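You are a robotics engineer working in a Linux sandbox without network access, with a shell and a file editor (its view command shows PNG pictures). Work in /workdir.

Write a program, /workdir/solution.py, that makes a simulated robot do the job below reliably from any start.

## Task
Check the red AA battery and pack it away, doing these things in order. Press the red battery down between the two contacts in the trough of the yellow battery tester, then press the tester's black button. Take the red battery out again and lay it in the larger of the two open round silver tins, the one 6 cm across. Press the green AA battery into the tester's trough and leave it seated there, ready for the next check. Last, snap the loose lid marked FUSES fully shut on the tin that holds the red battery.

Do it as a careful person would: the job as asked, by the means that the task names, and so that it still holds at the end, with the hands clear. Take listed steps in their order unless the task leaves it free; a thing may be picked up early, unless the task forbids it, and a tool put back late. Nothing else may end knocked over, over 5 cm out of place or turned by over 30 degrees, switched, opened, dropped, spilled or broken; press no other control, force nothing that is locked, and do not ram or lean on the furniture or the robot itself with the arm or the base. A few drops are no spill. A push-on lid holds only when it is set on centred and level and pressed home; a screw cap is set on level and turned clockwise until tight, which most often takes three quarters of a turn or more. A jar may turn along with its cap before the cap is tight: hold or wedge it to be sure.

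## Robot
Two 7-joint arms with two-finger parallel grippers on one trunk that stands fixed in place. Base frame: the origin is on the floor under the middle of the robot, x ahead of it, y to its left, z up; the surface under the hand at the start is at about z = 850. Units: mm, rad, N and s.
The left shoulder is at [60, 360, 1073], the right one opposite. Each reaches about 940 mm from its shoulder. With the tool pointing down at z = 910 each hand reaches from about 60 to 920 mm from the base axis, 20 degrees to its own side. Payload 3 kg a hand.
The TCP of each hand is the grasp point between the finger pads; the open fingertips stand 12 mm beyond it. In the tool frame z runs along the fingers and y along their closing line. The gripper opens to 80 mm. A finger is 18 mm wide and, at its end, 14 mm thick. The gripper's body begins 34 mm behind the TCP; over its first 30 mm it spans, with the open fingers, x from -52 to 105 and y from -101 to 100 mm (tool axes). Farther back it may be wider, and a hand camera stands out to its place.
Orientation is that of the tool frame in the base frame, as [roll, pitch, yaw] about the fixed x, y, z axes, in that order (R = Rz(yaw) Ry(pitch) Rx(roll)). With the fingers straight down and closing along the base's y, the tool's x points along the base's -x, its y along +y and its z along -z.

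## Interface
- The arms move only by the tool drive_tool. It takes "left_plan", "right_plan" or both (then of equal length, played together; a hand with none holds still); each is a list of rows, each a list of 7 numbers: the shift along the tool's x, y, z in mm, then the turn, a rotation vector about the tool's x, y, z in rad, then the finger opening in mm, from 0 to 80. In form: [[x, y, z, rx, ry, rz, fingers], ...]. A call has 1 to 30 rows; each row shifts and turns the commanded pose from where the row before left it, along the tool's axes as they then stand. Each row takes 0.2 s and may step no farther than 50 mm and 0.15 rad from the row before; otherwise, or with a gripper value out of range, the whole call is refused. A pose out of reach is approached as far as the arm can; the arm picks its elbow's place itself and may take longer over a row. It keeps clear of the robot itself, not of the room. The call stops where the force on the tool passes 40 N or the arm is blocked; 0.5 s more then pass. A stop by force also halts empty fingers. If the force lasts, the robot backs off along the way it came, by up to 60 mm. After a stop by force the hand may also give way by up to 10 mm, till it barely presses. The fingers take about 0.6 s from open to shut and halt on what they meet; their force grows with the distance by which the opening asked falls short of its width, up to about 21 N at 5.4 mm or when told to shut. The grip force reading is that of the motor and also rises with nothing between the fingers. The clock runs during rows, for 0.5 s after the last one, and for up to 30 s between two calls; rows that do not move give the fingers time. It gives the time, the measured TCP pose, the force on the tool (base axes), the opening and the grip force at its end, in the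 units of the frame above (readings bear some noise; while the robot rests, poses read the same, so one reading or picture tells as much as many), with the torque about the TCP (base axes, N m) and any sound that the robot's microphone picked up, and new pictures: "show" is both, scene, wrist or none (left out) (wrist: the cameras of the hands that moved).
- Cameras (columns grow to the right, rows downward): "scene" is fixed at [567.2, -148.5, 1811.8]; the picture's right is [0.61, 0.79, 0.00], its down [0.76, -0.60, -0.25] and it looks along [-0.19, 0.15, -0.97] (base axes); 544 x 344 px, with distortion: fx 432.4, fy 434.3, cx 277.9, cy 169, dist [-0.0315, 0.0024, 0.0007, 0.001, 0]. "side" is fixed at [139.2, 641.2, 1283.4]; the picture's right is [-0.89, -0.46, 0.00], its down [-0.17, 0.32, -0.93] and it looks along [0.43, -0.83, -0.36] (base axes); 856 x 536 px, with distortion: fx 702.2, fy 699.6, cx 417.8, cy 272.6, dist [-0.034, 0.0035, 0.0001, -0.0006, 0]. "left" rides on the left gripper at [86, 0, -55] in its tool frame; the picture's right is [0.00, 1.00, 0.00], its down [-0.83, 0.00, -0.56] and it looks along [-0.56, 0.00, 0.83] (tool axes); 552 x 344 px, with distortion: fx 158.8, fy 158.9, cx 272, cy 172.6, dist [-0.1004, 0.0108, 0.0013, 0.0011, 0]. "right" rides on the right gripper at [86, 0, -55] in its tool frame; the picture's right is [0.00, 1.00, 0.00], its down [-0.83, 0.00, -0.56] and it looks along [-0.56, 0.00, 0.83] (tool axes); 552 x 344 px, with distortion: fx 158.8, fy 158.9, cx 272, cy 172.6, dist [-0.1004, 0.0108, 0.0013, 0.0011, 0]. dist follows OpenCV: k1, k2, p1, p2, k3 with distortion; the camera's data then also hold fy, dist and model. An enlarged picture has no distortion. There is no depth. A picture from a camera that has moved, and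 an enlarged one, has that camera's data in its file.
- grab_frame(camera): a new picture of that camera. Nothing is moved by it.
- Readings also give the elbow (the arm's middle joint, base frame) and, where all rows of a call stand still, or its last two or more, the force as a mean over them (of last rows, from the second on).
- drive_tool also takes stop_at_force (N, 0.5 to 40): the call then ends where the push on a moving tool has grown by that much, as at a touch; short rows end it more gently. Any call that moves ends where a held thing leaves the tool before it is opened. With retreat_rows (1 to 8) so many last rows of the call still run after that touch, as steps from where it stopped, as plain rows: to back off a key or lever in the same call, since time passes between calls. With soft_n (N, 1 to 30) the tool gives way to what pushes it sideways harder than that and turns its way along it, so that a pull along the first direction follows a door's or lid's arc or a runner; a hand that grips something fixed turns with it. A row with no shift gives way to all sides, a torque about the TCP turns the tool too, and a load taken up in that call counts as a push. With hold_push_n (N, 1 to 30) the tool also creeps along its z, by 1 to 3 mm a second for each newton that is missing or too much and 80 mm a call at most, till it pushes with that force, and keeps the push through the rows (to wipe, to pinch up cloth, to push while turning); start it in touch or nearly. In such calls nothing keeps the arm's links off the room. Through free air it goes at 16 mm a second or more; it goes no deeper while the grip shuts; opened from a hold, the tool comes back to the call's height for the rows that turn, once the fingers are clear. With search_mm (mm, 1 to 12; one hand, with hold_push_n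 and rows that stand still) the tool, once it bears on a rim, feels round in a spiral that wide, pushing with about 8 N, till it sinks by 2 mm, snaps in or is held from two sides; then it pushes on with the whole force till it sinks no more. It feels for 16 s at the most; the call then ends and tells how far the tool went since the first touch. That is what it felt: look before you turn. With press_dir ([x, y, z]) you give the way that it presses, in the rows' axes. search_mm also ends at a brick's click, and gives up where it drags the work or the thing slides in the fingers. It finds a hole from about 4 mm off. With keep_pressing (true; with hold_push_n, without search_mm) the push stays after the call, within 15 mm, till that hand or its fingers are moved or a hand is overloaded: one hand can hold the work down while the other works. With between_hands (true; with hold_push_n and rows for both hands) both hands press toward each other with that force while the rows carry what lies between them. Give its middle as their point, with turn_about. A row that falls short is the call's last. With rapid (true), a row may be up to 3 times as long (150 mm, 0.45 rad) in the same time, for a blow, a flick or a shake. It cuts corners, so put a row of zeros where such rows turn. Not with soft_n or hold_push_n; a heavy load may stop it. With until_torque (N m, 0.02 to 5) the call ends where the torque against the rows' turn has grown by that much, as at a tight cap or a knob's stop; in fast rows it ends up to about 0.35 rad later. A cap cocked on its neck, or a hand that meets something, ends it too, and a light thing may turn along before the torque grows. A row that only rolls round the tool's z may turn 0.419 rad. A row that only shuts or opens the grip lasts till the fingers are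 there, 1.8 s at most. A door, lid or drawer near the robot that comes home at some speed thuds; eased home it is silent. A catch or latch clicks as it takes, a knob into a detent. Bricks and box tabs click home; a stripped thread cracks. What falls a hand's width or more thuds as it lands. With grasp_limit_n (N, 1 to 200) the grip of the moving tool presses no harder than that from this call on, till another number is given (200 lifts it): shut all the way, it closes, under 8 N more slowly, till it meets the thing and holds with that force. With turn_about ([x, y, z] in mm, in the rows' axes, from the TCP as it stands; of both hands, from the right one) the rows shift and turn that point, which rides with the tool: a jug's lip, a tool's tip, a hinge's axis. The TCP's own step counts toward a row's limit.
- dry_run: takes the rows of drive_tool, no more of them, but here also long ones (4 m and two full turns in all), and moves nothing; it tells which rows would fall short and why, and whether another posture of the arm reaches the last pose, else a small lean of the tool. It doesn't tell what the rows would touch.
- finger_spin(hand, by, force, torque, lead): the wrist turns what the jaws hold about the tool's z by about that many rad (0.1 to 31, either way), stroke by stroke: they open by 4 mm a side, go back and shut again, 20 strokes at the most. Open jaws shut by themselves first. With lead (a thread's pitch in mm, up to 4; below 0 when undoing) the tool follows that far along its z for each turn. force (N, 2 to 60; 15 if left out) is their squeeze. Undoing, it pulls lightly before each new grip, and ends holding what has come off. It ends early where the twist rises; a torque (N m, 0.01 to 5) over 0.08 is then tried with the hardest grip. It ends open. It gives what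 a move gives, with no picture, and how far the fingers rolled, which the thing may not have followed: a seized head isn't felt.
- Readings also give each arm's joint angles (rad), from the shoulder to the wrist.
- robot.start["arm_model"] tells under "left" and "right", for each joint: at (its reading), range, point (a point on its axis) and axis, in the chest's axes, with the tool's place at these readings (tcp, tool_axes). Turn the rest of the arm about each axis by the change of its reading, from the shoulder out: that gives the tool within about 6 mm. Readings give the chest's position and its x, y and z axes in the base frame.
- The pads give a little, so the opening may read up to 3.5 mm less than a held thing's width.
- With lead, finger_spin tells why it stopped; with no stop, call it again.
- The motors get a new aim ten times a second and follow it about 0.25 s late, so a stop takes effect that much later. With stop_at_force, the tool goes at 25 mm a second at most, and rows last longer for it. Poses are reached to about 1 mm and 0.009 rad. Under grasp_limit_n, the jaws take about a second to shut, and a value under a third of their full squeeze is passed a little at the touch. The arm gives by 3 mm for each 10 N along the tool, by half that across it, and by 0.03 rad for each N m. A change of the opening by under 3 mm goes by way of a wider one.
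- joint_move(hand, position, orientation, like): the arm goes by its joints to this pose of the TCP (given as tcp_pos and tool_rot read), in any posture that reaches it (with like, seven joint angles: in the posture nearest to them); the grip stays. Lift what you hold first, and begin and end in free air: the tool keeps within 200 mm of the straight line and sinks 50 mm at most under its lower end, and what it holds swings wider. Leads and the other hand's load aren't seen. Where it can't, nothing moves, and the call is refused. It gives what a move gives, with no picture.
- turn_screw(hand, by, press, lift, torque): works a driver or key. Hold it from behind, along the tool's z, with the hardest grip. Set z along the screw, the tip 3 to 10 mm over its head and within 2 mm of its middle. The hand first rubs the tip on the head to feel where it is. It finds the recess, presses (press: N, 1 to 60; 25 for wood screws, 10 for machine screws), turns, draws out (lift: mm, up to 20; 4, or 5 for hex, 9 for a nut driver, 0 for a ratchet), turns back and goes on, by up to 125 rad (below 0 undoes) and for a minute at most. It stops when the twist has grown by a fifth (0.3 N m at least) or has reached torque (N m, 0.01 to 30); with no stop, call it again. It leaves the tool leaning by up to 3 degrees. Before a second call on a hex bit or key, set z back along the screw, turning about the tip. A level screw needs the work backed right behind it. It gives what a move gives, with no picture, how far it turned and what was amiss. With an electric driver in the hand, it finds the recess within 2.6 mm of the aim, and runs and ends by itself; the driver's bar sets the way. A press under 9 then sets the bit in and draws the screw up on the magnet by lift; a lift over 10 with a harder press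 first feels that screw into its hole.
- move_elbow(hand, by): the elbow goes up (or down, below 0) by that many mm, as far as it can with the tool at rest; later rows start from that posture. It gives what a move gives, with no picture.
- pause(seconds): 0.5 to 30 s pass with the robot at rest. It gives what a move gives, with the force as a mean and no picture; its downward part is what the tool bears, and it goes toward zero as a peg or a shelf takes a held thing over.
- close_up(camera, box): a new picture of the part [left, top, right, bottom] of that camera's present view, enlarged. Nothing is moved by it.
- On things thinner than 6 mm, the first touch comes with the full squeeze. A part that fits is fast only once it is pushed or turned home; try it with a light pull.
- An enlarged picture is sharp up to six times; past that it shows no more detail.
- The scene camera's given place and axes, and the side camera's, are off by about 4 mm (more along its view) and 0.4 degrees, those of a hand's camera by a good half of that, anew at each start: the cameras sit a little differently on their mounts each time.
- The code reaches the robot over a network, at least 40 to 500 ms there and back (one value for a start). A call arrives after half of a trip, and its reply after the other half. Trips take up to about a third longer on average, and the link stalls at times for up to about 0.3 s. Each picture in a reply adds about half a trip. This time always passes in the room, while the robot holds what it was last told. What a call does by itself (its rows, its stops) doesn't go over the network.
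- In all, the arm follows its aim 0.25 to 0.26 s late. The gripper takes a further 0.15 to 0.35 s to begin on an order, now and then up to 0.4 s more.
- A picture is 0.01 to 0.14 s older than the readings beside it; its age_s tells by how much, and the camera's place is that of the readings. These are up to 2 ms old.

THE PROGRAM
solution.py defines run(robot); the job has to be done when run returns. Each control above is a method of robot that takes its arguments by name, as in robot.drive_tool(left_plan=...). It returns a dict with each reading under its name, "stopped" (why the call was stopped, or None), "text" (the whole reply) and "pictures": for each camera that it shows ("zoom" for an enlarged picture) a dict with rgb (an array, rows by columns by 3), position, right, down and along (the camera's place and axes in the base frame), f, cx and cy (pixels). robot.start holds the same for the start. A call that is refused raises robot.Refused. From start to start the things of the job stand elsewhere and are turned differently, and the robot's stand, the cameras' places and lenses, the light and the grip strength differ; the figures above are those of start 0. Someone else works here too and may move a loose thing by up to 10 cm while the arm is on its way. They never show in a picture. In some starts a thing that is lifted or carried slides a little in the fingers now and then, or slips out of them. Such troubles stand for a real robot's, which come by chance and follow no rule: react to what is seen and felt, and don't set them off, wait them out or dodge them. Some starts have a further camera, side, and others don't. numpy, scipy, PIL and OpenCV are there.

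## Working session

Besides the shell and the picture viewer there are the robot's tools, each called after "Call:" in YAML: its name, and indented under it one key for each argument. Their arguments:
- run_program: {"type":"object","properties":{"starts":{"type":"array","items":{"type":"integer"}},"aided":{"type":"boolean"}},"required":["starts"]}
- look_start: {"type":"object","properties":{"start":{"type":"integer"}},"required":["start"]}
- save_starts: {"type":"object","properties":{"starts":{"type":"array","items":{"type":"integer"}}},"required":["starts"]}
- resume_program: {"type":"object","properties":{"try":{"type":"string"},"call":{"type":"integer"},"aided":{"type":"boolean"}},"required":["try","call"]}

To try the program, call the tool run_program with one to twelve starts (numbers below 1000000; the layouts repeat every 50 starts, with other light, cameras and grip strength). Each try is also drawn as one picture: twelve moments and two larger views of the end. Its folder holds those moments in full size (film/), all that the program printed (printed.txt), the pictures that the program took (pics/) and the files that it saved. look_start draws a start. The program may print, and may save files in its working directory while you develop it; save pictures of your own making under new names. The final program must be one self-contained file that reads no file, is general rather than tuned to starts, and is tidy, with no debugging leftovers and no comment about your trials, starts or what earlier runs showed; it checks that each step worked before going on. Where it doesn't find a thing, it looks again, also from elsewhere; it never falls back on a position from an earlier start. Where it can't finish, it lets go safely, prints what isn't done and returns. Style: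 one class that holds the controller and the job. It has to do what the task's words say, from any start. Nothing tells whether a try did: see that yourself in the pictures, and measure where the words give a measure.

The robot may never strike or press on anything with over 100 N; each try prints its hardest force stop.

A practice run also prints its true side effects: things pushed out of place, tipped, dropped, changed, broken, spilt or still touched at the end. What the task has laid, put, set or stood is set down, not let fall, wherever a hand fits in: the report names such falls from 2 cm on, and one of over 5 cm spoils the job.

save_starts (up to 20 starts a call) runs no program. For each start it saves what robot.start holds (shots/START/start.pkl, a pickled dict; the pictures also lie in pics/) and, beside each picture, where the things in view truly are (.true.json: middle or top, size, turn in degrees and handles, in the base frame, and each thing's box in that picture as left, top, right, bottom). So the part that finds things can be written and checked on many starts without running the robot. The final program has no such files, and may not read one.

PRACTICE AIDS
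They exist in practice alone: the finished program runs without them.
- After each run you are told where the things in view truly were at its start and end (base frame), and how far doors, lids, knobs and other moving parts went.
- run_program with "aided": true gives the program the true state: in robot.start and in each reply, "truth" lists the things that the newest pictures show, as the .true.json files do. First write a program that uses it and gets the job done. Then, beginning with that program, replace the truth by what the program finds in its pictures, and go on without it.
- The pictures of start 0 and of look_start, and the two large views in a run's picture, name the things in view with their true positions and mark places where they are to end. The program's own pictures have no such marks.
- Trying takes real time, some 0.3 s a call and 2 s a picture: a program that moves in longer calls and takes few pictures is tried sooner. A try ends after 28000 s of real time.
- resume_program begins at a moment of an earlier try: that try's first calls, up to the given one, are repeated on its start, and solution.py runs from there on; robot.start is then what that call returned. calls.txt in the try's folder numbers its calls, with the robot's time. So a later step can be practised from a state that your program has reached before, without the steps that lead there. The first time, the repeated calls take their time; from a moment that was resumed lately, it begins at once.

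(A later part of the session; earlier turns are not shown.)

```bash
cd /workdir && sed -n 1,560p solution.py
```

```text
"""Test the red AA battery, pack it in the large tin, seat the green one and shut the tin.

Things are found by fitting their outlines to the edges that the hand cameras see. Each step
looks before it acts, checks its result, and begins afresh after a setback (a RuntimeError)
such as a slip or a thing that has been moved. Units are mm, rad and N, in the base frame.

A thing's pose is seven numbers: a point, a direction, and how much wider its outline looks.
    tester    middle of the dial     from the trough toward the dial
    battery   its middle             from the silver cap toward the flat end
    tin, lid  middle of the top      out of the top
A hand's stance is (position, yaw, lean), the lean being a rotation vector in the base frame.
"""
import cv2
import numpy as np
from scipy.ndimage import gaussian_filter, gaussian_filter1d, map_coordinates, maximum_filter
from scipy.optimize import least_squares
from scipy.spatial.transform import Rotation

UP = np.array([0.0, 0.0, 1.0])
UPRIGHT = np.zeros(3)
ATTEMPTS = 8

# The robot.
SIDE = {"left": 1, "right": -1}
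OTHER = {"left": "right", "right": "left"}
REACH = 795.0
FINGERTIP = 12.0
TABLE_ABOUT = 850.0

# Heights over the table: of the empty hand, of the looking hand, and under a carried thing.
CLEAR_HEIGHT = 75.0
VIEW_HEIGHT = 100.0
BATTERY_GAP = 35.0
SHELF_GAP = 27.5
LID_GAP = 47.0

# The batteries.
BATTERIES = ("red", "green")
BATTERY_RADIUS = 7.25
BATTERY_HALF = 25.0
SLEEVE_HALF = 18.75
SLEEVE_SHIFT = 5.55
GRIP_DEPTH = 4.7

# The tester. Places are given from the dial's middle; the shelf is its flat top by the trough.
DIAL_HALF = (19.1, 26.15)
DIAL_HEIGHT = 24.6
SEAT = np.array([-54.3, -12.0, -5.35])
SHELF = np.array([-27.0, -12.0, -0.6])
BUTTON = np.array([0.0, -43.0, 4.4])
BUTTON_TRAVEL = 5.0
TROUGH_LEAN = 0.286

# The tin and its lid.
DISCS = ("tin", "lid")
RIM_RADIUS = 30.05
RIM_HEIGHT = 24.0
TIN_FLOOR = 3.7
LID_RADIUS = 31.1
LID_HEIGHT = 11.0
SHUT_HEIGHT = 25.5
HOOK_TILT = 0.175

# For each thing: the tint it shows in, its half size, the heights at which it may lie level, the
# heights and tilts at which it may lie propped, the share of its outline that must be seen when
# level and when propped, the step in which turns are tried, and how far a fit may take its pose.
BATTERY_LOOKS = {"size": 26, "levels": (7.25, 19.25, 31.25), "props": ((20, 0.45),),
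                 "shares": (0.68, 0.75), "step": 0.1, "spread": (3, 3, 3, 0.1, 0.1, 0.05, 0.4)}
LOOKS = {
    "red": {"tint": "red", **BATTERY_LOOKS},
    "green": {"tint": "green", **BATTERY_LOOKS},
    "tester": {"tint": "white", "size": 34, "levels": (DIAL_HEIGHT,), "props": (),
               "shares": (0.68,), "step": 0.06, "spread": (3, 3, 0, 0.05, 0.05, 0, 0.1)},
    "tin": {"tint": "silver", "size": 32, "levels": (RIM_HEIGHT,), "props": (),
            "shares": (0.68,), "step": 0.4, "spread": (3, 3, 0, 0, 0, 0, 0.1)},
    "lid": {"tint": "silver", "size": 32, "levels": (11, 26, 35), "props": ((25, 0.52), (28, 0.22)),
            "shares": (0.75, 0.4), "step": 0.3, "spread": (3, 3, 3, 0.1, 0.1, 0, 0.02)},
}

# The coloured patch by which a thing is first picked out: its tint, least strength and radius.
PATCHES = {"red": ("red", 0.65, 5), "green": ("green", 0.2, 5), "tester": ("yellow", 0.45, 22)}


def unit(vectors):
    return vectors / np.linalg.norm(vectors, axis=-1, keepdims=True)


def heading(yaw):
    return np.array([np.cos(yaw), np.sin(yaw), 0.0])


def bearing(vector):
    return np.arctan2(vector[1], vector[0])


def apart(first, second):
    """Level distance between two points."""
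    return np.linalg.norm(first[..., :2] - second[..., :2], axis=-1)


def orient(yaw, lean):
    """The tool's rotation in a stance; its camera looks down and along the heading."""
    return Rotation.from_rotvec(lean) * Rotation.from_euler("xyz", [np.pi, 0, np.pi + yaw])


def grid(centre, half, cell):
    """A level square of points."""
    steps = cell * np.arange(-round(half / cell), round(half / cell) + 1)
    return centre + np.stack(np.meshgrid(steps, steps, [0.0], indexing="ij"), -1)[:, :, 0]


def require(condition, trouble):
    if not condition:
        raise RuntimeError(trouble)


class Job:
    """The controller of the two arms, and the job that it does with them."""

    def __init__(self, robot):
        self.robot = robot
        self.setbacks = RuntimeError, ValueError, robot.Refused
        self.reading = robot.start
        self.table = TABLE_ABOUT
        self.table_felt = False
        self.aim, self.opening, self.lens, self.mount = {}, {}, {}, {}
        for hand in SIDE:
            self.hand = hand
            self.aim[hand] = self.measured_stance()
            self.opening[hand] = 80.0
            position, rotation = self.tool()
            view = self.make_view(robot.start["pictures"][hand], hand)
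            self.lens[hand] = {**view, "eye": rotation.inv().apply(view["eye"] - position),
                               "axes": rotation.inv().apply(view["axes"])}
        self.known = {}
        self.last_view = {}
        self.origin = {}
        self.held = None
        self.snapped = False
        self.jammed = False

    # ---------------------------------------------------------------- pictures

    def call(self, control, **arguments):
        """Use one of the robot's controls and listen for the lid's snap."""
        reply = getattr(self.robot, control)(**arguments)
        self.snapped |= any("heard" in line and "snap" in line for line in reply["text"].splitlines())
        return reply

    def make_view(self, picture, camera):
        view = {
            "rgb": picture["rgb"].astype(np.float32),
            "eye": np.array(picture["position"], float),
            "axes": np.array([picture["right"], picture["down"], picture["along"]], float),
            "focal": np.array([picture["f"], picture.get("fy", picture["f"])]),
            "middle": np.array([picture["cx"], picture["cy"]]),
            "dist": picture.get("dist", np.zeros(5)),
        }
        return self.remount(view, self.mount.get(camera, np.zeros(6)))

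    @staticmethod
    def remount(view, mount):
        """Correct a view by the shift and the turn with which its camera sits on the mount."""
        return {**view, "eye": view["eye"] + mount[:3] @ view["axes"],
                "axes": Rotation.from_rotvec(mount[3:]).as_matrix() @ view["axes"]}

    @staticmethod
    def project(view, points):
        local = (points - view["eye"]) @ view["axes"].T
        depth = np.maximum(local[..., 2], 1.0)
        x, y = local[..., 0] / depth, local[..., 1] / depth
        k1, k2, p1, p2, k3 = view["dist"]
        r2 = x * x + y * y
        gain = 1 + r2 * (k1 + r2 * (k2 + r2 * k3))
        bent = [x * gain + 2 * p1 * x * y + p2 * (r2 + 2 * x * x),
                y * gain + 2 * p2 * x * y + p1 * (r2 + 2 * y * y)]
        return view["middle"] + view["focal"] * np.stack(bent, -1)

    def zoom(self, centre, half, camera=None):
        """An enlarged view of a level disc, or None if it lies outside the camera's field."""
        camera = camera or self.hand
        position, rotation = self.tool(camera)
        lens = self.lens[camera]
        lens = {**lens, "eye": position + rotation.apply(lens["eye"]), "axes": rotation.apply(lens["axes"])}
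        rim = np.array([centre + half * heading(yaw) for yaw in np.linspace(0, 2 * np.pi, 24)])
        pixels = np.clip(self.project(lens, rim), 0, np.array(lens["rgb"].shape[1::-1]) - 1)
        if np.ptp(pixels, axis=0).min() < 10:
            return None
        box = [int(value) for value in (*pixels.min(0), *pixels.max(0))]
        return self.make_view(self.call("close_up", camera=camera, box=box)["pictures"]["zoom"], camera)

    @staticmethod
    def tinted(view, tint):
        """An image that is about one higher on things of this tint than around them."""
        red, green, blue = cv2.split(cv2.GaussianBlur(view["rgb"], (0, 0), 0.7) + 4)
        if tint == "white":
            return blue / np.percentile(blue, 90)
        more, less, contrast = {
            "red": (red, np.maximum(green, blue), 0.5),
            "green": (green, np.maximum(red, blue), 0.4),
            "yellow": (np.minimum(red, green), blue, 0.7),
            "silver": (blue, red, 0.2),
        }[tint]
        return (more - less) / (more + less) / contrast

    def sample(self, view, image, points):
        """The image's values at points in the room; NaN outside the picture."""
        pixels = self.project(view, points)
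        return map_coordinates(image, [pixels[..., 1], pixels[..., 0]], order=1, cval=np.nan)

    # ---------------------------------------------------------------- outlines

    @staticmethod
    def outline(name, pose, eye):
        """Points on a thing's visible edges, with the outward and the lengthwise way at each."""
        centre, direction, swell = pose[:3], unit(pose[3:6]), pose[6]
        if name == "tester":
            axes = direction, np.cross(UP, direction)
            run = np.linspace(-1, 1, 25)[:, None]
            sides = [(k, sign) for k in (0, 1) for sign in (-1, 1)]
            points = [sign * (DIAL_HALF[k] + swell) * axes[k] + run * (DIAL_HALF[1 - k] - 2) * axes[1 - k]
                      for k, sign in sides]
            outward = np.repeat([sign * axes[k] for k, sign in sides], len(run), axis=0)
            return centre + np.vstack(points), outward, np.cross(UP, outward)
        if name in BATTERIES:
            across = unit(np.cross(direction, eye - centre))
            run = np.linspace(-1, 1, 15)[:, None]
            arc = np.cos(0.8 * run) * np.cross(across, direction) + np.sin(0.8 * run) * across
            points = [sign * SLEEVE_HALF * direction + BATTERY_RADIUS * arc for sign in (-1, 1)]
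            points += [sign * (BATTERY_RADIUS - 0.5 + swell) * across + run * (SLEEVE_HALF - 2) * direction
                       for sign in (-1, 1)]
            outward = np.repeat([-direction, direction, -across, across], len(run), axis=0)
            lengthwise = [np.cross(direction, arc)] * 2 + [np.tile(direction, (2 * len(run), 1))]
            return centre + SLEEVE_SHIFT * direction + np.vstack(points), outward, np.vstack(lengthwise)
        first = unit(np.cross([0.0, 1.0, 0.0], direction))
        angles = np.linspace(0, 2 * np.pi, 120, endpoint=False)[:, None]
        outward = np.cos(angles) * first + np.sin(angles) * np.cross(direction, first)
        radius = RIM_RADIUS if name == "tin" else LID_RADIUS
        return centre + (radius + swell) * outward, outward, np.cross(direction, outward)

    def match(self, view, image, name, poses, half, cell=0.7):
        """Slide the outlines of poses that share their point over a level square.

        Gives the best pose at each spot of the square, and its score.
        """
        centre, eye = poses[0][:3], view["eye"]
        spots = grid(centre, half, cell)
        plan = gaussian_filter(self.sample(view, image, spots), 1.0)
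        slopes = np.nan_to_num(np.array(np.gradient(plan), np.float32)) / cell
        slopes /= np.hypot(*slopes) + 0.08
        scores = np.zeros((len(poses), *plan.shape), np.float32)
        for pose, score in zip(poses, scores):
            points, outward, _ = self.outline(name, pose, eye)
            flat = eye + (points - eye) * (centre[2] - eye[2]) / (points[:, 2:] - eye[2])
            index = np.round((flat - centre)[:, :2] / cell).astype(int)
            size = np.abs(index).max()
            for k in (0, 1):
                kernel = np.zeros((2 * size + 1, 2 * size + 1), np.float32)
                np.add.at(kernel, tuple((index + size).T), -outward[:, k] / len(points))
                score += cv2.filter2D(slopes[k], -1, kernel, borderType=cv2.BORDER_CONSTANT)
        return np.dstack([spots, np.array(poses)[scores.argmax(0), 3:]]), scores.max(0)

    def trace(self, view, image, name, pose, reach):
        """Find the edges near an outline, each as a plane through the camera."""
        points, outward, lengthwise = self.outline(name, pose, view["eye"])
        step, margin = 0.1, 10
        count = round(reach / step) + margin
        offsets = step * np.arange(-count, count + 1)
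        profiles = self.sample(view, image, points[:, None] + offsets[:, None] * outward[:, None])
        falls = np.nan_to_num(-gaussian_filter1d(profiles, 2.0, axis=1, order=1))[:, margin:-margin] / step
        peaks = falls.argmax(1)
        found = points + offsets[margin + peaks][:, None] * outward
        return {
            "view": view, "image": image,
            "planes": unit(np.cross(found - view["eye"], lengthwise)) @ view["axes"].T,
            "good": (peaks > 0) & (peaks < falls.shape[1] - 1) & (falls.max(1) > 0.12),
        }

    def gaps(self, name, pose, edges, view=None):
        """How far an outline lies from traced edges."""
        view = view or edges["view"]
        points = self.outline(name, pose, view["eye"])[0]
        return np.sum((points - view["eye"]) @ view["axes"].T * edges["planes"], axis=1)

    def fit(self, name, guess, traces, spread, tolerance):
        """The pose near a guess that best suits traced edges; gaps over the tolerance count less."""
        def errors(change):
            gaps = np.concatenate([self.gaps(name, guess + change * spread, edges)[edges["good"]]
                                   for edges in traces])
            softened = np.sign(gaps) * tolerance * np.sqrt(np.log1p((gaps / tolerance) ** 2))
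            return np.concatenate([softened / 0.3, change])

        pose = guess + least_squares(errors, np.zeros(7), method="lm").x * spread
        pose[3:6] = unit(pose[3:6])
        return pose

    def refine(self, name, pose, traces, spread, reaches):
        """Trace and fit in turn. Gives the pose, the edges, and the least share of them that agree."""
        for reach in reaches:
            traces = [self.trace(edges["view"], edges["image"], name, pose, reach) for edges in traces]
            pose = self.fit(name, pose, traces, spread, 0.3)
        for edges in traces:
            edges["good"] &= np.abs(self.gaps(name, pose, edges)) < 0.6
        return pose, traces, min(edges["good"].mean() for edges in traces)

    def yellow_case(self, view, dial):
        """The share of the tester's top, between its dial and its trough, that shows yellow."""
        spots = np.array([(along, aside, 0) for along in (-32, -38, -44) for aside in range(-44, 21, 8)])
        return np.mean(self.sample(view, self.tinted(view, "yellow"), self.on_tester(spots, dial)) > 0.35)

    def shiny_cap(self, view, battery):
        """How much the end of a battery where its cap should be looks like bare metal."""
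        centre, direction = battery[:3], battery[3:6]
        across = unit(np.cross(direction, view["eye"] - centre))
        run = np.linspace(-1, 1, 21)[:, None, None]
        arc = np.sqrt(1 - run ** 2) * np.cross(across, direction) + 1.2 * run * across
        cap = centre + np.linspace(-21, -15.5, 8)[:, None] * direction + BATTERY_RADIUS * arc
        brightness = np.log(self.sample(view, gaussian_filter(view["rgb"].sum(2), 0.7), cap) + 12).mean(1)
        silver = self.sample(view, self.tinted(view, "silver"), cap[6:15]).mean()
        return np.nan_to_num(silver + 10 * np.abs(np.diff(brightness)).mean(), nan=-1)

    def right_way_round(self, view, name, pose):
        """Settle the half turn that the outline of a battery or of the dial leaves open."""
        if name in DISCS:
            return pose
        shift, evidence = (0, self.yellow_case) if name == "tester" else (2 * SLEEVE_SHIFT, self.shiny_cap)
        turned = np.r_[pose[:3] + shift * pose[3:6], -pose[3:6], pose[6]]
        return max(pose, turned, key=lambda option: evidence(view, option))

    def reads_fuses(self, view, pose):
        """Whether the word FUSES is written across a disc, at any turn."""
        word = np.zeros((80, 260), np.uint8)
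        cv2.putText(word, "FUSES", (10, 65), cv2.FONT_HERSHEY_SIMPLEX, 2, 255, 5)
        left, top, width, height = cv2.boundingRect(word)
        word = cv2.resize(word[top:top + height, left:left + width], (64, 15), interpolation=cv2.INTER_AREA)
        word = gaussian_filter(-np.pad(word, 4).astype(np.float32), 1.2)
        face = pose[:3] + grid(np.zeros(3), 24, 0.5) @ Rotation.align_vectors([UP], [pose[3:6]])[0].as_matrix()
        plan = gaussian_filter(np.nan_to_num(self.sample(view, view["rgb"][..., 0], face)), 1.0)
        middle = len(plan) // 2
        for degrees in range(0, 360, 4):
            turned = cv2.warpAffine(plan, cv2.getRotationMatrix2D((middle, middle), degrees, 1), plan.shape)
            if cv2.matchTemplate(turned[middle - 18:middle + 19], word, cv2.TM_CCOEFF_NORMED).max() > 0.55:
                return True
        return False

    # ---------------------------------------------------------------- finding things

    def likely_poses(self, name, place, height, tilt):
        """The ways in which a thing may lie at a place, at one height and tilt."""
        turns = np.arange(0, 2 * np.pi if tilt else np.pi, LOOKS[name]["step"])
        if name in DISCS:
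            turns, tilt = turns if tilt else [0], np.pi / 2 - tilt
        return [np.r_[place[:2], self.table + height, np.cos(tilt) * heading(turn) + np.sin(tilt) * UP, 0]
                for turn in turns]

    def candidates(self, view, image, name, groups, half, within):
        """Give the poses that match best, each at another place, within a distance of the groups' point."""
        results = [self.match(view, image, name, group, half) for group in groups]
        poses = np.vstack([result[0].reshape(-1, 7) for result in results])
        scores = np.concatenate([result[1].ravel() for result in results])
        scores[apart(poses, groups[0][0]) > within] = 0
        for _ in range(3 if name == "lid" else 1):
            if scores.max() > 0.22:
                pose = poses[scores.argmax()]
                scores[apart(poses, pose) < 15] = 0
                yield pose

    def searches(self, name, guess, afresh):
        """Give the groups of poses to try in turn, with the share of the outline that must be seen."""
        looks = LOOKS[name]
        if afresh:
            doubts = (-20, 0, 20) if name == "tester" and not self.table_felt else (0,)
            level = [(height + doubt, 0) for height in looks["levels"] for doubt in doubts]
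            for rests, needed in zip((level, looks["props"]), looks["shares"]):
                yield [self.likely_poses(name, guess, *rest) for rest in rests], needed
            return
        heights = [guess[2]]
        if name == "lid" and self.held:
            heights = guess[2] - np.array((0, 2, 4, 6))
        elif name in ("tester", "tin") and self.table_felt:
            heights = [self.table + looks["levels"][0]]
        yield [[np.r_[guess[:2], height, guess[3:]]] for height in heights], 0.55

    def sight(self, name, guess, afresh=False, camera=None):
        """Measure a thing in one enlarged view. Gives its pose and edges, or None twice.

        Afresh, only the guess's place is used, and the thing is tried level, then propped.
        Otherwise a battery is taken to be at the guess's height, which one view hardly tells.
        """
        looks = LOOKS[name]
        half = looks["size"] + (45 if afresh else 22)
        view = self.zoom(guess[:3], half, camera)
        if view is None:
            return None, None
        image = self.tinted(view, looks["tint"])
        spread = np.array(looks["spread"], float)
        if name in BATTERIES and not afresh:
            spread[2] = 0
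        elif not self.table_felt:
            spread[2] = 10
        untraced = [{"view": view, "image": image}]
        for groups, needed in self.searches(name, guess, afresh):
            for pose in self.candidates(view, image, name, groups, half, half if afresh else 22):
                pose = self.right_way_round(view, name, pose) if afresh else pose
                pose, (edges,), share = self.refine(name, pose, untraced, spread, (4, 2, 1))
                if share >= needed and (not afresh or self.looks_like(name, view, pose)):
                    return pose, edges
        return None, None

    def looks_like(self, name, view, pose):
        """Tell the dial by its case, the lid from the tin by its label, and a battery from thinner things."""
        if name == "tester":
            return self.yellow_case(view, pose) > 0.15
        return self.reads_fuses(view, pose) == (name == "lid") if name in DISCS else pose[6] > -1.2

    def scan(self, name, camera):
        """Look for a thing in a camera's whole field, checking the likeliest places enlarged."""
        view = self.make_view(self.call("grab_frame", camera=camera)["pictures"][camera], camera)
        centre, half, cell = np.array([500, 0, self.table + 15]), 600, 1.5
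        if name in DISCS:
            image = self.tinted(view, "silver")
            spots, scores = self.match(view, image, name, [np.r_[centre, UP, 0]], half, cell)
            scores -= 0.15
        else:
            tint, level, blur = PATCHES[name]
            spots = grid(centre, half, cell)
            mask = (self.sample(view, self.tinted(view, tint), spots) > level).astype(np.float32)
            scores = gaussian_filter(mask, blur) - gaussian_filter(mask, 2.5 * blur) - 0.05
        nearest = np.minimum(*(apart(spots, self.shoulder(hand)) for hand in SIDE))
        reachable = (nearest < REACH + 40) & (spots[..., 0] > 250)
        peaks = (scores == maximum_filter(scores, 31)) & (scores > 0) & reachable
        for spot in spots[peaks][np.argsort(-scores[peaks])[:5]]:
            pose, edges = self.sight(name, spot, afresh=True, camera=camera)
            if pose is not None:
                self.known[name], self.last_view[name] = pose, edges["view"]
                return True
        return False

    def lookouts(self):
        """Give one camera after another to search with, moving to new viewpoints in between."""
        yield self.hand
        height = self.carry_height() if self.held else self.table + 190
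        here = self.within_reach(np.r_[self.aim[self.hand][0][:2], height], 40)
        for turn in (0, -2, 2):
            self.travel(here, self.middle_yaw(here) + turn, opening=None if self.held else 80)
            yield self.hand
        if self.held:
            return
        for hand in (self.hand, OTHER[self.hand]):
            self.use(hand)
            for ahead, aside in ((500, 100), (500, 380), (700, 220)):
                self.travel(np.array([ahead, aside * SIDE[hand], self.table + 220]), 0, opening=80)
                yield hand

    def place(self, name):
        """A thing's pose as last seen; it is searched for if it has been lost."""
        found = name in self.known or any(self.scan(name, camera) for camera in self.lookouts())
        require(found, f"{name}: not found")
        return self.known[name]

    def refresh(self, name):
        """Measure a thing again where it was, and forget it if it is gone. Tells whether it has stayed."""
        before = self.known.pop(name)
        pose, edges = self.sight(name, before)
        if pose is None:
            return False
        self.known[name], self.last_view[name] = pose, edges["view"]
        return apart(pose, before) < 5

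    def approach(self, name, stance, opening=None):
        """Go to the stance that belongs to a thing's pose, following the thing if it has been moved."""
        for _ in range(4):
            self.travel(*stance(self.place(name)), opening=opening)
            if self.refresh(name):
                return self.known[name]
        raise RuntimeError(f"{name}: not where it was seen")

    def locate(self, name, goal=None):
        """Find a battery or the lid, with its height and tilt, from two viewpoints above it."""
        for turn in (0, -1.4, 1.2, -2.4):
            self.choose_hand(name, goal)
            pose, traces = self.known.pop(name), []
            yaw = bearing(pose[:3] - self.shoulder()) + turn * SIDE[self.hand]
            above = np.r_[pose[:2], self.table + VIEW_HEIGHT] + 55 * heading(yaw)
            for aside in (-28, 28):
                self.travel(self.within_reach(above + aside * heading(yaw + np.pi / 2), 10), yaw, opening=80)
                seen, edges = self.sight(name, pose) if traces else (None, None)
                if seen is None:
                    seen, edges = self.sight(name, pose, afresh=True)
                if seen is None or traces and seen[3:6] @ pose[3:6] < 0:
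                    break
                pose, traces = seen, traces + [edges]
            else:
                spread = np.array(LOOKS[name]["spread"])
                pose = self.fit(name, pose, traces, 3 * spread, 10)
                pose, traces, share = self.refine(name, pose, traces, spread, (2, 1))
                if share > min(0.55, *LOOKS[name]["shares"]) and pose[2] > self.table + 3:
                    self.known[name], self.last_view[name] = pose, traces[0]["view"]
                    return pose
        raise RuntimeError(f"{name}: not seen clearly")

    def calibrate(self):
        """Work out how the hand's camera really sits, from views of the tester's dial."""
        dial, traces = self.place("tester"), []
        outward = bearing(dial[:3] - self.shoulder())
        for turn, height in ((0.6, 170), (-0.3, 80), (-1.2, 70), (-2.4, 55)):
            position = self.within_reach(dial[:3] - 40 * heading(outward) + height * UP, 10)
            self.travel(position, outward + turn * SIDE[self.hand], opening=80)
            pose, edges = self.sight("tester", dial, afresh=not traces)
            if pose is None:
                del self.known["tester"]
                raise RuntimeError("tester: not where it was seen")
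            dial, traces = pose, traces + [edges]

        def solve(height_spread):
            spread = np.array([3, 3, 3, 0.006, 0.006, 0.006, 20, 20, height_spread, 0.1, 0.1, 0, 0.05])
            guess = np.r_[np.zeros(6), dial[:2], self.table + DIAL_HEIGHT, dial[3:6], 0]

            def errors(change):
                mount, pose = np.split(guess + change * spread, [6])
                gaps = [self.gaps("tester", pose, edges, self.remount(edges["view"], mount))[edges["good"]]
                        for edges in traces]
                return np.concatenate(gaps + [change])

            result = least_squares(errors, np.zeros(13), method="lm")
            mount, pose = np.split(guess + result.x * spread, [6])
            self.known["tester"] = np.r_[pose[:3], unit(pose[3:6]), 0]
            require(np.std(result.fun[:-13]) < 0.5, "tester: it moved while it was being measured")
            return mount

        if not self.table_felt:
            solve(20)
            self.feel_table()
        self.mount[self.hand] = solve(0)

    def feel_table(self):
        """Take the table's height from a light touch on a bare corner of the tester's top."""
        spot = self.on_tester(SHELF + [0, -18, FINGERTIP])
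        self.travel(spot + 20 * UP, self.easy_yaw(spot, bearing(self.known["tester"][3:6])), opening=0)
        require(self.touch(spot - 12 * UP, 2.5), "tester: its top was not felt")
        self.table = self.tool()[0][2] - FINGERTIP - SHELF[2] - DIAL_HEIGHT
        self.table_felt = True
        self.shift(20 * UP)

    def on_tester(self, offset, tester=None):
        """The place in the room of a place on the tester."""
        tester = self.place("tester") if tester is None else tester
        return tester[:3] + offset @ np.array([tester[3:6], np.cross(UP, tester[3:6]), UP])

    def in_trough(self, battery):
        """Whether a battery lies between the tester's contacts; it has some play there."""
        across = self.place("tester")[3:6]
        axes = np.array([across, np.cross(UP, across), UP])
        offset = axes @ (battery[:3] - self.on_tester(SEAT))
        aligned = np.abs(axes @ battery[3:6]) < (0.2, 2, 0.12)
        return np.abs(offset[:2]).max() < 6 and offset[2] < 3.5 and aligned.all()

    def in_tin(self, battery):
        """Whether a battery, just located, lies flat on the floor of the tin."""
        if battery[2] > self.table + TIN_FLOOR + BATTERY_RADIUS + 4 or abs(battery[5]) > 0.12:
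```

```bash
cd /workdir && sed -n 560,1109p solution.py
```

```text
        if battery[2] > self.table + TIN_FLOOR + BATTERY_RADIUS + 4 or abs(battery[5]) > 0.12:
            return False
        tin, edges = self.sight("tin", battery, afresh=True)
        if tin is None:
            return False
        self.known["tin"], self.last_view["tin"] = tin, edges["view"]
        return apart(battery, tin) < 17

    def on_tin(self, lid):
        """Whether the lid lies over the tin's rim well enough to be pressed."""
        level = np.hypot(*lid[3:5]) < 0.22 and abs(lid[2] - self.table - SHUT_HEIGHT) < 5
        return level and apart(lid, self.known.get("tin", lid)) < 18

    def clear_yaw(self, name, beyond=0):
        """A yaw at which the open fingers, and the lid held beyond a round thing, are over bare table."""
        centre, view = self.known[name][:3], self.last_view[name]
        outward = bearing(centre - self.shoulder())
        circle = np.array([heading(yaw) for yaw in np.arange(0, 2 * np.pi, 0.1)])
        around = centre + np.vstack([radius * circle for radius in (45, 55, 65)])
        images = [self.tinted(view, tint) for tint in ("silver", "red", "yellow")]
        bare = [np.nanmedian(self.sample(view, image, around)) for image in images]
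        finger = [(ahead, aside) for ahead in range(-14, 15, 4) for aside in range(39, 64, 4)]
        lid = [(ahead, aside) for ahead in range(40, beyond + 32, 6) for aside in range(-30, 31, 10)]
        zone = np.array(finger + [(ahead, -aside) for ahead, aside in finger] + lid)

        def cost(yaw):
            points = centre + zone @ [heading(yaw), heading(yaw + np.pi / 2)]
            unlike = [np.abs(self.sample(view, image, points) - usual) for image, usual in zip(images, bare)]
            stretch = apart(centre + beyond * heading(yaw), self.shoulder()) - REACH
            return np.mean(np.max(unlike, axis=0) > 0.5) + 0.02 * abs(yaw - outward) + max(stretch, 0)

        return min(outward + SIDE[self.hand] * np.arange(-2.4, 1.7, 0.2), key=cost)

    # ---------------------------------------------------------------- moving the arms

    def shoulder(self, hand=None):
        return np.array([60.0, 360.0 * SIDE[hand or self.hand], 0.0])

    def tool(self, hand=None):
        """The measured position and rotation of a hand."""
        hand = hand or self.hand
        return (np.array(self.reading[f"{hand}_tcp_pos"], float),
                Rotation.from_euler("xyz", self.reading[f"{hand}_tool_rot"]))

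    def width(self):
        return self.reading[f"{self.hand}_width"]

    def measured_stance(self):
        position, rotation = self.tool()
        lean = Rotation.align_vectors([rotation.apply(UP)], [-UP])[0]
        yaw = bearing((lean.inv() * rotation).apply([-1, 0, 0]))
        return position, self.easy_yaw(position, yaw, 2 * np.pi), lean.as_rotvec()

    def middle_yaw(self, position):
        """The yaw at which the wrist is in the middle of its range."""
        return bearing(position[:3] - self.shoulder()) - 0.79 * SIDE[self.hand]

    def easy_yaw(self, position, yaw, period=np.pi):
        """Of the yaws that differ by whole periods, the one that strains the wrist least."""
        middle = self.middle_yaw(position)
        return middle + (yaw - middle + period / 2) % period - period / 2

    def within_reach(self, position, margin):
        excess = max(apart(position, self.shoulder()) - REACH + margin, 0)
        return position - excess * heading(bearing(position - self.shoulder()))

    def drive(self, way, step, opening=None, rest=0, **options):
        """Drive the hand through stances in one go. Tells whether it was stopped."""
        hand = self.hand
        self.opening[hand] = self.opening[hand] if opening is None else opening
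        rows = []
        for begin, end in zip([self.aim[hand]] + way, way):
            shift, spin, tilt = (later - earlier for earlier, later in zip(begin, end))
            length, angle = np.linalg.norm(shift), abs(spin) + np.linalg.norm(tilt)
            count = int(max(length / step, angle / 0.145) + 0.999) or 1
            parts = np.linspace(0, 1, count + 1)
            turns = [orient(begin[1] + part * spin, begin[2] + part * tilt) for part in parts]
            rows += [np.r_[before.inv().apply(shift / count), (before.inv() * after).as_rotvec()]
                     for before, after in zip(turns, turns[1:])]
        rows = [[*map(float, row), float(self.opening[hand])] for row in rows + [np.zeros(6)] * rest]
        for first in range(0, len(rows), 30):
            self.reading = self.call("drive_tool", **{f"{hand}_plan": rows[first:first + 30]}, **options)
            if self.reading["stopped"]:
                break
        stopped = bool(self.reading["stopped"])

        # Rows are relative, so the commanded stance is tracked here and kept true to the readings.
        position, rotation = self.tool()
        target, yaw, lean = way[-1]
        if (rotation * orient(yaw, lean).inv()).magnitude() > 0.015:
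            self.aim[hand] = self.measured_stance()
        elif stopped or "hold_push_n" in options or np.linalg.norm(position - target) > 4:
            self.aim[hand] = position, yaw, lean
        else:
            self.aim[hand] = target + 0.3 * (position - target), yaw, lean
        if self.held and self.width() < self.held["width"] - 5:
            name, self.held = self.held["name"], None
            raise RuntimeError(f"{name}: slipped out of the fingers")
        return stopped

    def move(self, *way, step=20, opening=None):
        """Move through free air and make sure of arriving."""
        way = list(way)
        for _ in range(3):
            require(not self.drive(way, step, opening, rest=1), self.reading["stopped"])
            if np.linalg.norm(self.tool()[0] - way[-1][0]) <= 4:
                return
            way = way[-1:]
        raise RuntimeError(f"{self.hand} hand: it can't get to {np.round(way[-1][0])}")

    def shift(self, offset):
        position, yaw, lean = self.aim[self.hand]
        self.move((position + offset, yaw, lean), step=12)

    def travel(self, target, yaw, lean=UPRIGHT, via=(), opening=None):
        """Go up, across and down to a stance; a carried thing is kept low and moved gently."""
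        position, *attitude = self.aim[self.hand]
        safe = self.carry_height() if self.held else self.table + CLEAR_HEIGHT
        way = [(np.r_[position[:2], safe], *attitude)] if position[2] < safe - 3 else []
        way += [(np.r_[place[:2], max(target[2], safe)], yaw, lean) for place in (*via, target)]
        if target[2] < safe - 0.1:
            way.append((target, yaw, lean))
        self.move(*way, step=20 if self.held else 45, opening=opening)

    def touch(self, target, force):
        """Feel toward a position, slowly at the last. Tells whether the hand met something."""
        position, yaw, lean = self.aim[self.hand]
        backs = np.arange(min(np.linalg.norm(target - position), 12) // 1.5, -1, -1) * 1.5
        way = [(target + back * unit(position - target), yaw, lean) for back in backs]
        return self.drive(way, 3, stop_at_force=force)

    def push(self, force, seconds):
        """Press along the fingers with a force. Gives the height of the fingertips over the table."""
        self.drive([self.aim[self.hand]], 3, rest=round(seconds / 0.2), hold_push_n=force)
        return self.tool()[0][2] - FINGERTIP - self.table

    def fingers(self, opening):
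        self.drive([self.aim[self.hand]], 3, opening)

    def park(self, hand):
        """Put an empty hand well out of the other's way."""
        self.hand = hand
        rest = np.array([390, 560 * SIDE[hand], self.table + 240])
        if np.linalg.norm(self.aim[hand][0] - rest) > 20:
            self.travel(rest, 0)

    def use(self, hand):
        self.park(OTHER[hand])
        self.hand = hand

    def choose_hand(self, name, goal):
        """Change to a calibrated hand that reaches a thing and, if one does, its goal too."""
        places = [self.place(name)]
        if goal in self.known:
            places.append(self.on_tester(SEAT) if goal == "tester" else self.known[goal])

        def cost(hand):
            distances = np.array([apart(place, self.shoulder(hand)) for place in places])
            excess = np.maximum(distances - REACH + 25, 0)
            return 10 * excess[0] + excess.sum() + (hand != self.hand) + distances[0] / 1e4

        hand = min(SIDE, key=cost)
        self.use(hand)
        if hand not in self.mount:
            self.calibrate()

    # ---------------------------------------------------------------- holding things

    def grasp(self, name, pose, width):
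        """Shut the fingers on a thing and note how it lies between them."""
        self.fingers(0)
        require(abs(self.width() - width) < 4, f"{name}: the fingers missed it")
        self.known.pop(name, None)
        self.held = {"name": name, "width": self.width(), "gap": LID_GAP if name == "lid" else BATTERY_GAP}
        self.note_hold(pose)

    def note_hold(self, pose):
        position, rotation = self.tool()
        self.held.update(offset=rotation.inv().apply(pose[:3] - position) * [1, 0, 1],
                         direction=rotation.inv().apply(pose[3:6]))

    def carry_height(self):
        """The hand's height at which the lowest point of the held thing passes over the work."""
        height, direction = self.table + self.held["gap"] + self.held["offset"][2], self.held["direction"]
        if self.held["name"] == "lid":
            return height + LID_HEIGHT + LID_RADIUS * np.hypot(*direction[:2])
        return height + BATTERY_RADIUS + BATTERY_HALF * abs(direction[2])

    def held_pose(self):
        position, rotation = self.tool()
        return np.r_[position + rotation.apply(self.held["offset"]), rotation.apply(self.held["direction"]), 0]

    def check_hold(self):
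        """Measure how the held thing lies in the fingers now, since it may have slid."""
        name, before = self.held["name"], self.held_pose()
        pose, edges = self.sight(name, before)
        require(pose is not None, f"{name}: it lies askew in the fingers")
        if name in BATTERIES:
            # A battery slides toward the fingertips, so follow the line of sight back to below its place.
            eye, ahead = edges["view"]["eye"], self.tool()[1].apply([1, 0, 0])
            pose[:3] = eye + (pose[:3] - eye) * ((before[:3] - eye) @ ahead) / ((pose[:3] - eye) @ ahead)
        self.note_hold(pose)

    def holding_at(self, point, yaw, lean=UPRIGHT):
        """The stance that brings the held thing's point to a place."""
        return point - orient(yaw, lean).apply(self.held["offset"]), yaw, lean

    def holding_over(self, place, yaw, lean=UPRIGHT):
        """The stance that carries the held thing over a place."""
        return np.r_[self.holding_at(place[:3], yaw, lean)[0][:2], self.carry_height()], yaw, lean

    def release(self, play):
        """Open the fingers a little and draw them straight back, noting where the thing is left."""
        name, opening = self.held["name"], self.held["width"] + play
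        self.known[name], self.held = self.held_pose(), None
        self.fingers(opening)
        self.shift(self.tool()[1].apply([0, 0, -30]))

    def set_down(self, surface, yaw):
        """Carry the held thing to a place on a level surface and lower it till it rests there."""
        height = LID_HEIGHT if self.held["name"] == "lid" else BATTERY_RADIUS
        self.travel(*self.holding_over(surface, yaw))
        felt = self.touch(self.holding_at(surface + (height - 5) * UP, yaw)[0], 2)
        require(felt, "nothing was felt under the held thing")

    def to_shelf(self):
        """Rest the held battery on the tester's top, parallel to the trough."""
        shelf = self.on_tester(SHELF)
        lengthwise = abs(self.held["direction"][1]) < 0.7
        self.set_down(shelf, self.easy_yaw(shelf, bearing(self.known["tester"][3:6]) + lengthwise * np.pi / 2))

    def let_go(self):
        """After a setback, put down what is held where it is safe, and lift the hand clear."""
        def put_back():
            origin = self.origin.get(self.held["name"])
            if self.held["name"] in BATTERIES and (origin is None or apart(origin, self.shoulder()) > REACH):
                self.to_shelf()
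            else:
                require(origin is not None, "there is no place for the lid")
                place = self.within_reach(np.r_[origin[:2], self.table], 0)
                self.set_down(place, self.easy_yaw(place, origin[2]))
            self.release(6)

        def lower_here():
            self.touch(np.r_[self.aim[self.hand][0][:2], self.table + FINGERTIP], 2)
            self.release(6)

        def open_up():
            self.held = None
            self.lift_clear()

        for way_out in (put_back, lower_here, open_up):
            try:
                if self.held or way_out is open_up:
                    way_out()
            except self.setbacks as setback:
                print(f"Setback while letting go: {setback}")

    def lift_clear(self):
        """Raise the empty hand with its fingers open."""
        for _ in range(3):
            position, yaw, lean = self.aim[self.hand]
            clear = np.r_[position[:2], max(position[2], self.table + CLEAR_HEIGHT)]
            if not self.drive([(clear, yaw, lean)], 15, max(self.opening[self.hand], 20)):
                return

    # ---------------------------------------------------------------- the batteries

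    def trough_attitude(self, tester):
        """The yaw and lean at which the fingers fit into the trough."""
        yaw = self.easy_yaw(tester, bearing(tester[3:6]) + np.pi / 2)
        return yaw, -TROUGH_LEAN * np.cross(UP, tester[3:6])

    def is_seated(self, battery):
        """Whether a battery, just located, is in the trough of the tester as it stands now."""
        if battery[2] < self.table + DIAL_HEIGHT + SEAT[2] - 7:
            return False
        if "tester" in self.known:
            self.refresh("tester")
        return self.in_trough(battery)

    def take_battery(self, name, battery):
        """Pick up a located battery, ending with a deep, level and central grip on it."""
        axis, seated = battery[3:6], self.is_seated(battery)
        propped = abs(axis[2]) > 0.12
        point = battery[:3] + 12 * propped * np.sign(axis[2]) * axis
        yaw, lean = self.easy_yaw(point, bearing(axis)), UPRIGHT
        if seated:
            # The fingers reach deepest in the trough's middle, and roll the battery there as they shut.
            yaw, lean = self.trough_attitude(self.known["tester"])
            seat, run = self.on_tester(SEAT), heading(yaw)
            point = seat + (point - seat) @ run * run
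            battery = np.r_[point, np.sign(axis @ run) * run, 0]
        along = orient(yaw, lean).apply(UP)
        self.travel(point - 52 * along, yaw, lean, opening=23 if seated else 25)
        require(self.refresh(name), f"{name}: it has been moved")
        if battery[2] < self.table + BATTERY_RADIUS + 2.5:
            self.origin[name] = np.r_[battery[:2], yaw]
        self.touch(point + (GRIP_DEPTH - FINGERTIP) * along, 2)
        if (self.tool()[0] - point) @ along + FINGERTIP > -1.5:
            self.grasp(name, battery, 2 * BATTERY_RADIUS - 1)
        else:
            self.shift(-30 * along)
            require(not seated and not propped, f"{name}: the fingers don't fit round it")
            self.grasp_by_ends(name, battery)
        if not self.holds_firmly():
            self.held["gap"] = SHELF_GAP if seated else BATTERY_GAP
            self.grip_deeper(name)

    def grasp_by_ends(self, name, battery):
        """Grasp a battery that lies against the tester or the tin by its two ends."""
        neighbour = min((self.place(each) for each in ("tester", "tin")), key=lambda pose: apart(pose, battery))
        aside = unit(np.cross(UP, battery[3:6]))
        point = battery[:3] + 4 * aside * np.sign((battery - neighbour)[:3] @ aside)
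        self.travel(point + 40 * UP, self.easy_yaw(point, bearing(aside)), opening=62)
        self.touch(point + (FINGERTIP - GRIP_DEPTH) * UP, 2)
        require(self.tool()[0][2] < point[2] + FINGERTIP - 1, f"{name}: the fingers don't fit round it")
        self.grasp(name, battery, 2 * BATTERY_HALF - 0.5)

    def holds_firmly(self):
        (along, _, depth), direction = self.held["offset"], self.held["direction"]
        return abs(along) < 5 and depth < FINGERTIP - 1.5 and np.hypot(*direction[1:]) < 0.09

    def grip_deeper(self, name):
        """Rest a battery that only the fingertips hold on the tester's top, and take it properly."""
        self.to_shelf()
        (along, _, _), direction = self.held["offset"], self.held["direction"]
        if abs(along) > 4 or np.hypot(*direction[1:]) > 0.09:
            self.release(6)
            raise RuntimeError(f"{name}: put down to be taken afresh")
        battery, self.held = self.held_pose(), None
        battery[2] = self.on_tester(SHELF)[2] + BATTERY_RADIUS
        self.fingers(17.5)
        self.touch(np.r_[self.aim[self.hand][0][:2], battery[2] + FINGERTIP - GRIP_DEPTH], 3)
        self.grasp(name, battery, 2 * BATTERY_RADIUS - 1)
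        self.check_hold()
        require(self.holds_firmly(), f"{name}: the grip on it is poor")

    def lower_battery(self, point, yaw, lean, above, tolerance):
        """Lower the held battery onto a place, aiming by a last look at how it lies in the fingers."""
        name = self.held["name"]
        for nudge in (0, 2, -2):
            aim = point + nudge * heading(yaw)
            self.move(self.holding_at(aim + (above + 1) * UP, yaw, lean))
            self.check_hold()
            require(np.hypot(*self.held["direction"][1:]) < 0.12, f"{name}: it has tipped in the fingers")
            self.move(self.holding_at(aim + above * UP, yaw, lean))
            felt = self.touch(self.holding_at(aim - 4 * UP, yaw, lean)[0], 2.5)
            require(felt, f"{name}: nothing was felt under it")
            if self.held_pose()[2] < point[2] + tolerance:
                self.shift(0.8 * UP)
                self.release(5.5)
                return
        raise RuntimeError(f"{name}: it didn't go in")

    def hand_over_if_needed(self, name, place):
        """Leave the held battery on the tester for the other hand if its goal is out of reach."""
        if apart(place, self.shoulder()) > REACH + 5:
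            self.to_shelf()
            self.release(6)
            raise RuntimeError(f"{name}: left for the other hand")

    def seat(self, name):
        """Put a battery between the tester's contacts and press it down."""
        def over_trough(tester):
            # It is brought in end first, so that it wouldn't roll off the tester's edge if it fell.
            seat, run = self.on_tester(SEAT, tester), np.cross(UP, tester[3:6])
            away = self.tool()[0] - seat
            via = [seat + 70 * np.sign(away @ run) * run] if np.linalg.norm(away[:2]) > 50 else []
            return *self.holding_over(seat, *self.trough_attitude(tester)), via

        self.place("tester")
        self.take_battery(name, self.locate(name, "tester"))
        tester = self.approach("tester", over_trough)
        self.lower_battery(self.on_tester(SEAT), *self.trough_attitude(tester), above=16, tolerance=7.5)
        self.over_tester(SEAT + 45 * UP, name)
        top = self.on_tester(SEAT) + BATTERY_RADIUS * UP
        self.shift(top + (FINGERTIP + 8) * UP - self.aim[self.hand][0])
        require(self.touch(top + (FINGERTIP - 5) * UP, 3), f"{name}: it was not felt in the trough")
        height = self.push(10, 1.6)
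        self.shift(20 * UP)
        require(abs(self.table + height - top[2]) < 1.5, f"{name}: it is not down in the trough")

    def over_tester(self, offset, name):
        """Bring the shut fingers over a place on the tester, and see that a battery is in the trough."""
        def stance(tester):
            return self.on_tester(offset, tester), self.trough_attitude(tester)[0]

        self.approach("tester", stance, opening=0)
        battery, _ = self.sight(name, np.r_[self.on_tester(SEAT), self.known[name][3:]])
        require(battery is not None and self.in_trough(battery), f"{name}: it is not in the trough")
        self.known[name] = battery

    def test_red(self):
        """Seat the red battery and press the tester's button home."""
        self.seat("red")
        self.over_tester(BUTTON + 45 * UP, "red")
        button = self.on_tester(BUTTON)
        self.shift(button + (FINGERTIP + 3) * UP - self.aim[self.hand][0])
        height = self.push(8, 2.4)
        self.shift(25 * UP)
        require(abs(height - (button[2] - self.table - BUTTON_TRAVEL)) < 1.3, "the button didn't go down")

    def pack_red(self):
        """Take the red battery out of the tester and lay it in the large tin."""
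        def over_tin(tin):
            # It keeps to the front of the bench for as long as it can, clear of the taller things behind.
            via = np.r_[min(tin[0], self.tool()[0][0]), tin[1]]
            return *self.holding_over(tin, yaw), [via] * int(apart(via, tin) > 30)

        self.place("tin")
        battery = self.locate("red", "tin")
        if self.in_tin(battery):
            return
        self.take_battery("red", battery)
        self.hand_over_if_needed("red", self.place("tin"))
        yaw = self.easy_yaw(self.known["tin"], self.aim[self.hand][1], 2 * np.pi)
        tin = self.approach("tin", over_tin)
        floor = np.r_[tin[:2], self.table + TIN_FLOOR + BATTERY_RADIUS]
        self.lower_battery(floor, yaw, UPRIGHT, above=RIM_HEIGHT + 1, tolerance=3.5)
        require(self.in_tin(self.locate("red")), "red: it doesn't lie in the tin")

    # ---------------------------------------------------------------- the lid

    def take_lid(self, lid):
        """Pick up the located lid by its side."""
        tilted = np.hypot(*lid[3:5]) > 0.09
        yaw = self.easy_yaw(lid, bearing(lid[3:6])) if tilted else self.clear_yaw("lid")
        self.travel(lid[:3] + 52 * UP, yaw, opening=78)
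        require(tilted or self.refresh("lid"), "lid: it has been moved")
        if lid[2] < self.table + LID_HEIGHT + 2.5:
            self.origin["lid"] = np.r_[lid[:2], yaw]
        self.touch(lid[:3] + (FINGERTIP - LID_HEIGHT + 2.2) * UP, 2.5)
        require(self.tool()[0][2] - FINGERTIP < lid[2] - 4, "lid: the fingers don't fit round it")
        self.grasp("lid", lid, 2 * LID_RADIUS)
        require(not tilted, "lid: put down to be taken afresh")

    def hook_lid(self):
        """Hook the held lid's low edge behind the tin's rim, draw it against the rim and level it."""
        def beyond(tin):
            yaw = self.clear_yaw("tin", beyond=40)
            return self.holding_over(tin[:3] + 40 * heading(yaw), yaw)

        tin = self.approach("tin", beyond)
        view = self.last_view["tin"]
        if np.mean(self.sample(view, self.tinted(view, "red"), grid(tin[:3], 20, 1)) > 0.65) < 0.08:
            return False
        yaw = self.aim[self.hand][1]
        back = -heading(yaw)
        hinge = np.cross(UP, back)

        def stance(outside, tilt, below):
            """With the lid so tilted, its low edge is so far outside the rim and so far below it."""
            edge = tin[:3] + (RIM_RADIUS + 0.5 + outside) * back - below * UP
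            top = edge + Rotation.from_rotvec(tilt * hinge).apply(LID_HEIGHT * UP - (RIM_RADIUS + 0.5) * back)
            return self.holding_at(top, yaw, (tilt - np.arcsin(self.held["direction"][0])) * hinge)

        self.check_hold()
        self.move(stance(6, HOOK_TILT, -10))
        self.check_hold()
        require(np.hypot(*self.held["direction"][:2]) < 0.14, "lid: it has tipped in the fingers")
        way = [stance(6, HOOK_TILT, -8), stance(6, HOOK_TILT, 3.2), stance(-3, HOOK_TILT, 3.2)]
        way += [stance(-3 - 4 * part, HOOK_TILT * (1 - part), 3.2 + part) for part in np.linspace(0, 1, 8)[1:]]
        require(not self.drive(way, 2, stop_at_force=5) or self.snapped, "lid: it caught on the rim")
        require(self.touch(self.aim[self.hand][0] - 10 * UP, 4), "lid: the tin was not felt under it")
        self.release(11)
        return True

    def shut_tin(self):
        """Set the lid on the tin and press it till it has snapped fully shut."""
        if "tin" not in self.known and self.locate("lid")[2] < self.table + LID_HEIGHT + 2.5:
            # The tin is searched for first, since the held lid hides much of the camera's field.
            self.place("tin")
        lid = self.locate("lid", "tin")
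        self.snapped = self.snapped and abs(lid[2] - self.table - SHUT_HEIGHT) < 5
        if not self.snapped and (self.jammed or not self.on_tin(lid)):
            self.jammed = False
            self.take_lid(lid)
            if not self.hook_lid():
                self.let_go()
                self.pack_red()
                raise RuntimeError("red: it had to be laid in the tin again")
            lid = self.locate("lid")
            require(self.snapped or self.on_tin(lid), "lid: it doesn't sit on the tin")
        self.travel(lid[:3] + (FINGERTIP + 8) * UP, self.aim[self.hand][1], opening=0)
        require(self.touch(lid[:3] + (FINGERTIP - 8) * UP, 3), "lid: it was not felt on the tin")
        for force in (22, 30):
            height = self.push(force, 2.8)
            shut = self.snapped and height < SHUT_HEIGHT + 2
            if shut:
                break
        self.shift(30 * UP)
        self.jammed = not shut
        require(shut, "lid: it didn't snap shut")

    def confirm_green(self):
        """See that the green battery is still seated."""
        if not self.is_seated(self.locate("green")):
            self.seat("green")

    # ---------------------------------------------------------------- the job

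    def survey(self):
        """Note what can be seen from where the hands stand, and begin with the hand nearer the red battery."""
        def nearer_hand(name):
            return min(SIDE, key=lambda hand: apart(self.known[name], self.shoulder(hand)))

        for name in LOOKS:
            for camera in SIDE:
                if name not in self.known or nearer_hand(name) == camera:
                    self.scan(name, camera)
        self.use(nearer_hand("red") if "red" in self.known else self.hand)

    def achieve(self, step):
        """Try a step till it has worked. Tells whether it has."""
        for attempt in range(ATTEMPTS):
            if attempt == ATTEMPTS // 2:
                # What has been measured so far may be at fault, so it is all measured again.
                self.known.clear()
                self.mount.clear()
            try:
                step()
                return True
            except self.setbacks as setback:
                print(f"Setback: {setback}")
                self.let_go()
        return False

    def withdraw(self):
        for hand in (self.hand, OTHER[self.hand]):
            self.park(hand)

    def run(self):
        steps = [
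            ("seat the red battery in the tester and press the button", self.test_red),
            ("lay the red battery in the large tin", self.pack_red),
            ("seat the green battery in the tester", lambda: self.seat("green")),
            ("snap the lid shut on the tin", self.shut_tin),
            ("confirm that the green battery is still seated", self.confirm_green),
        ]
        self.achieve(self.survey)
        while steps and self.achieve(steps[0][1]):
            print(f"Done: {steps.pop(0)[0]}")
        for words, _ in steps:
            print(f"NOT done: {words}")
        self.achieve(self.withdraw)


def run(robot):
    Job(robot).run()
```

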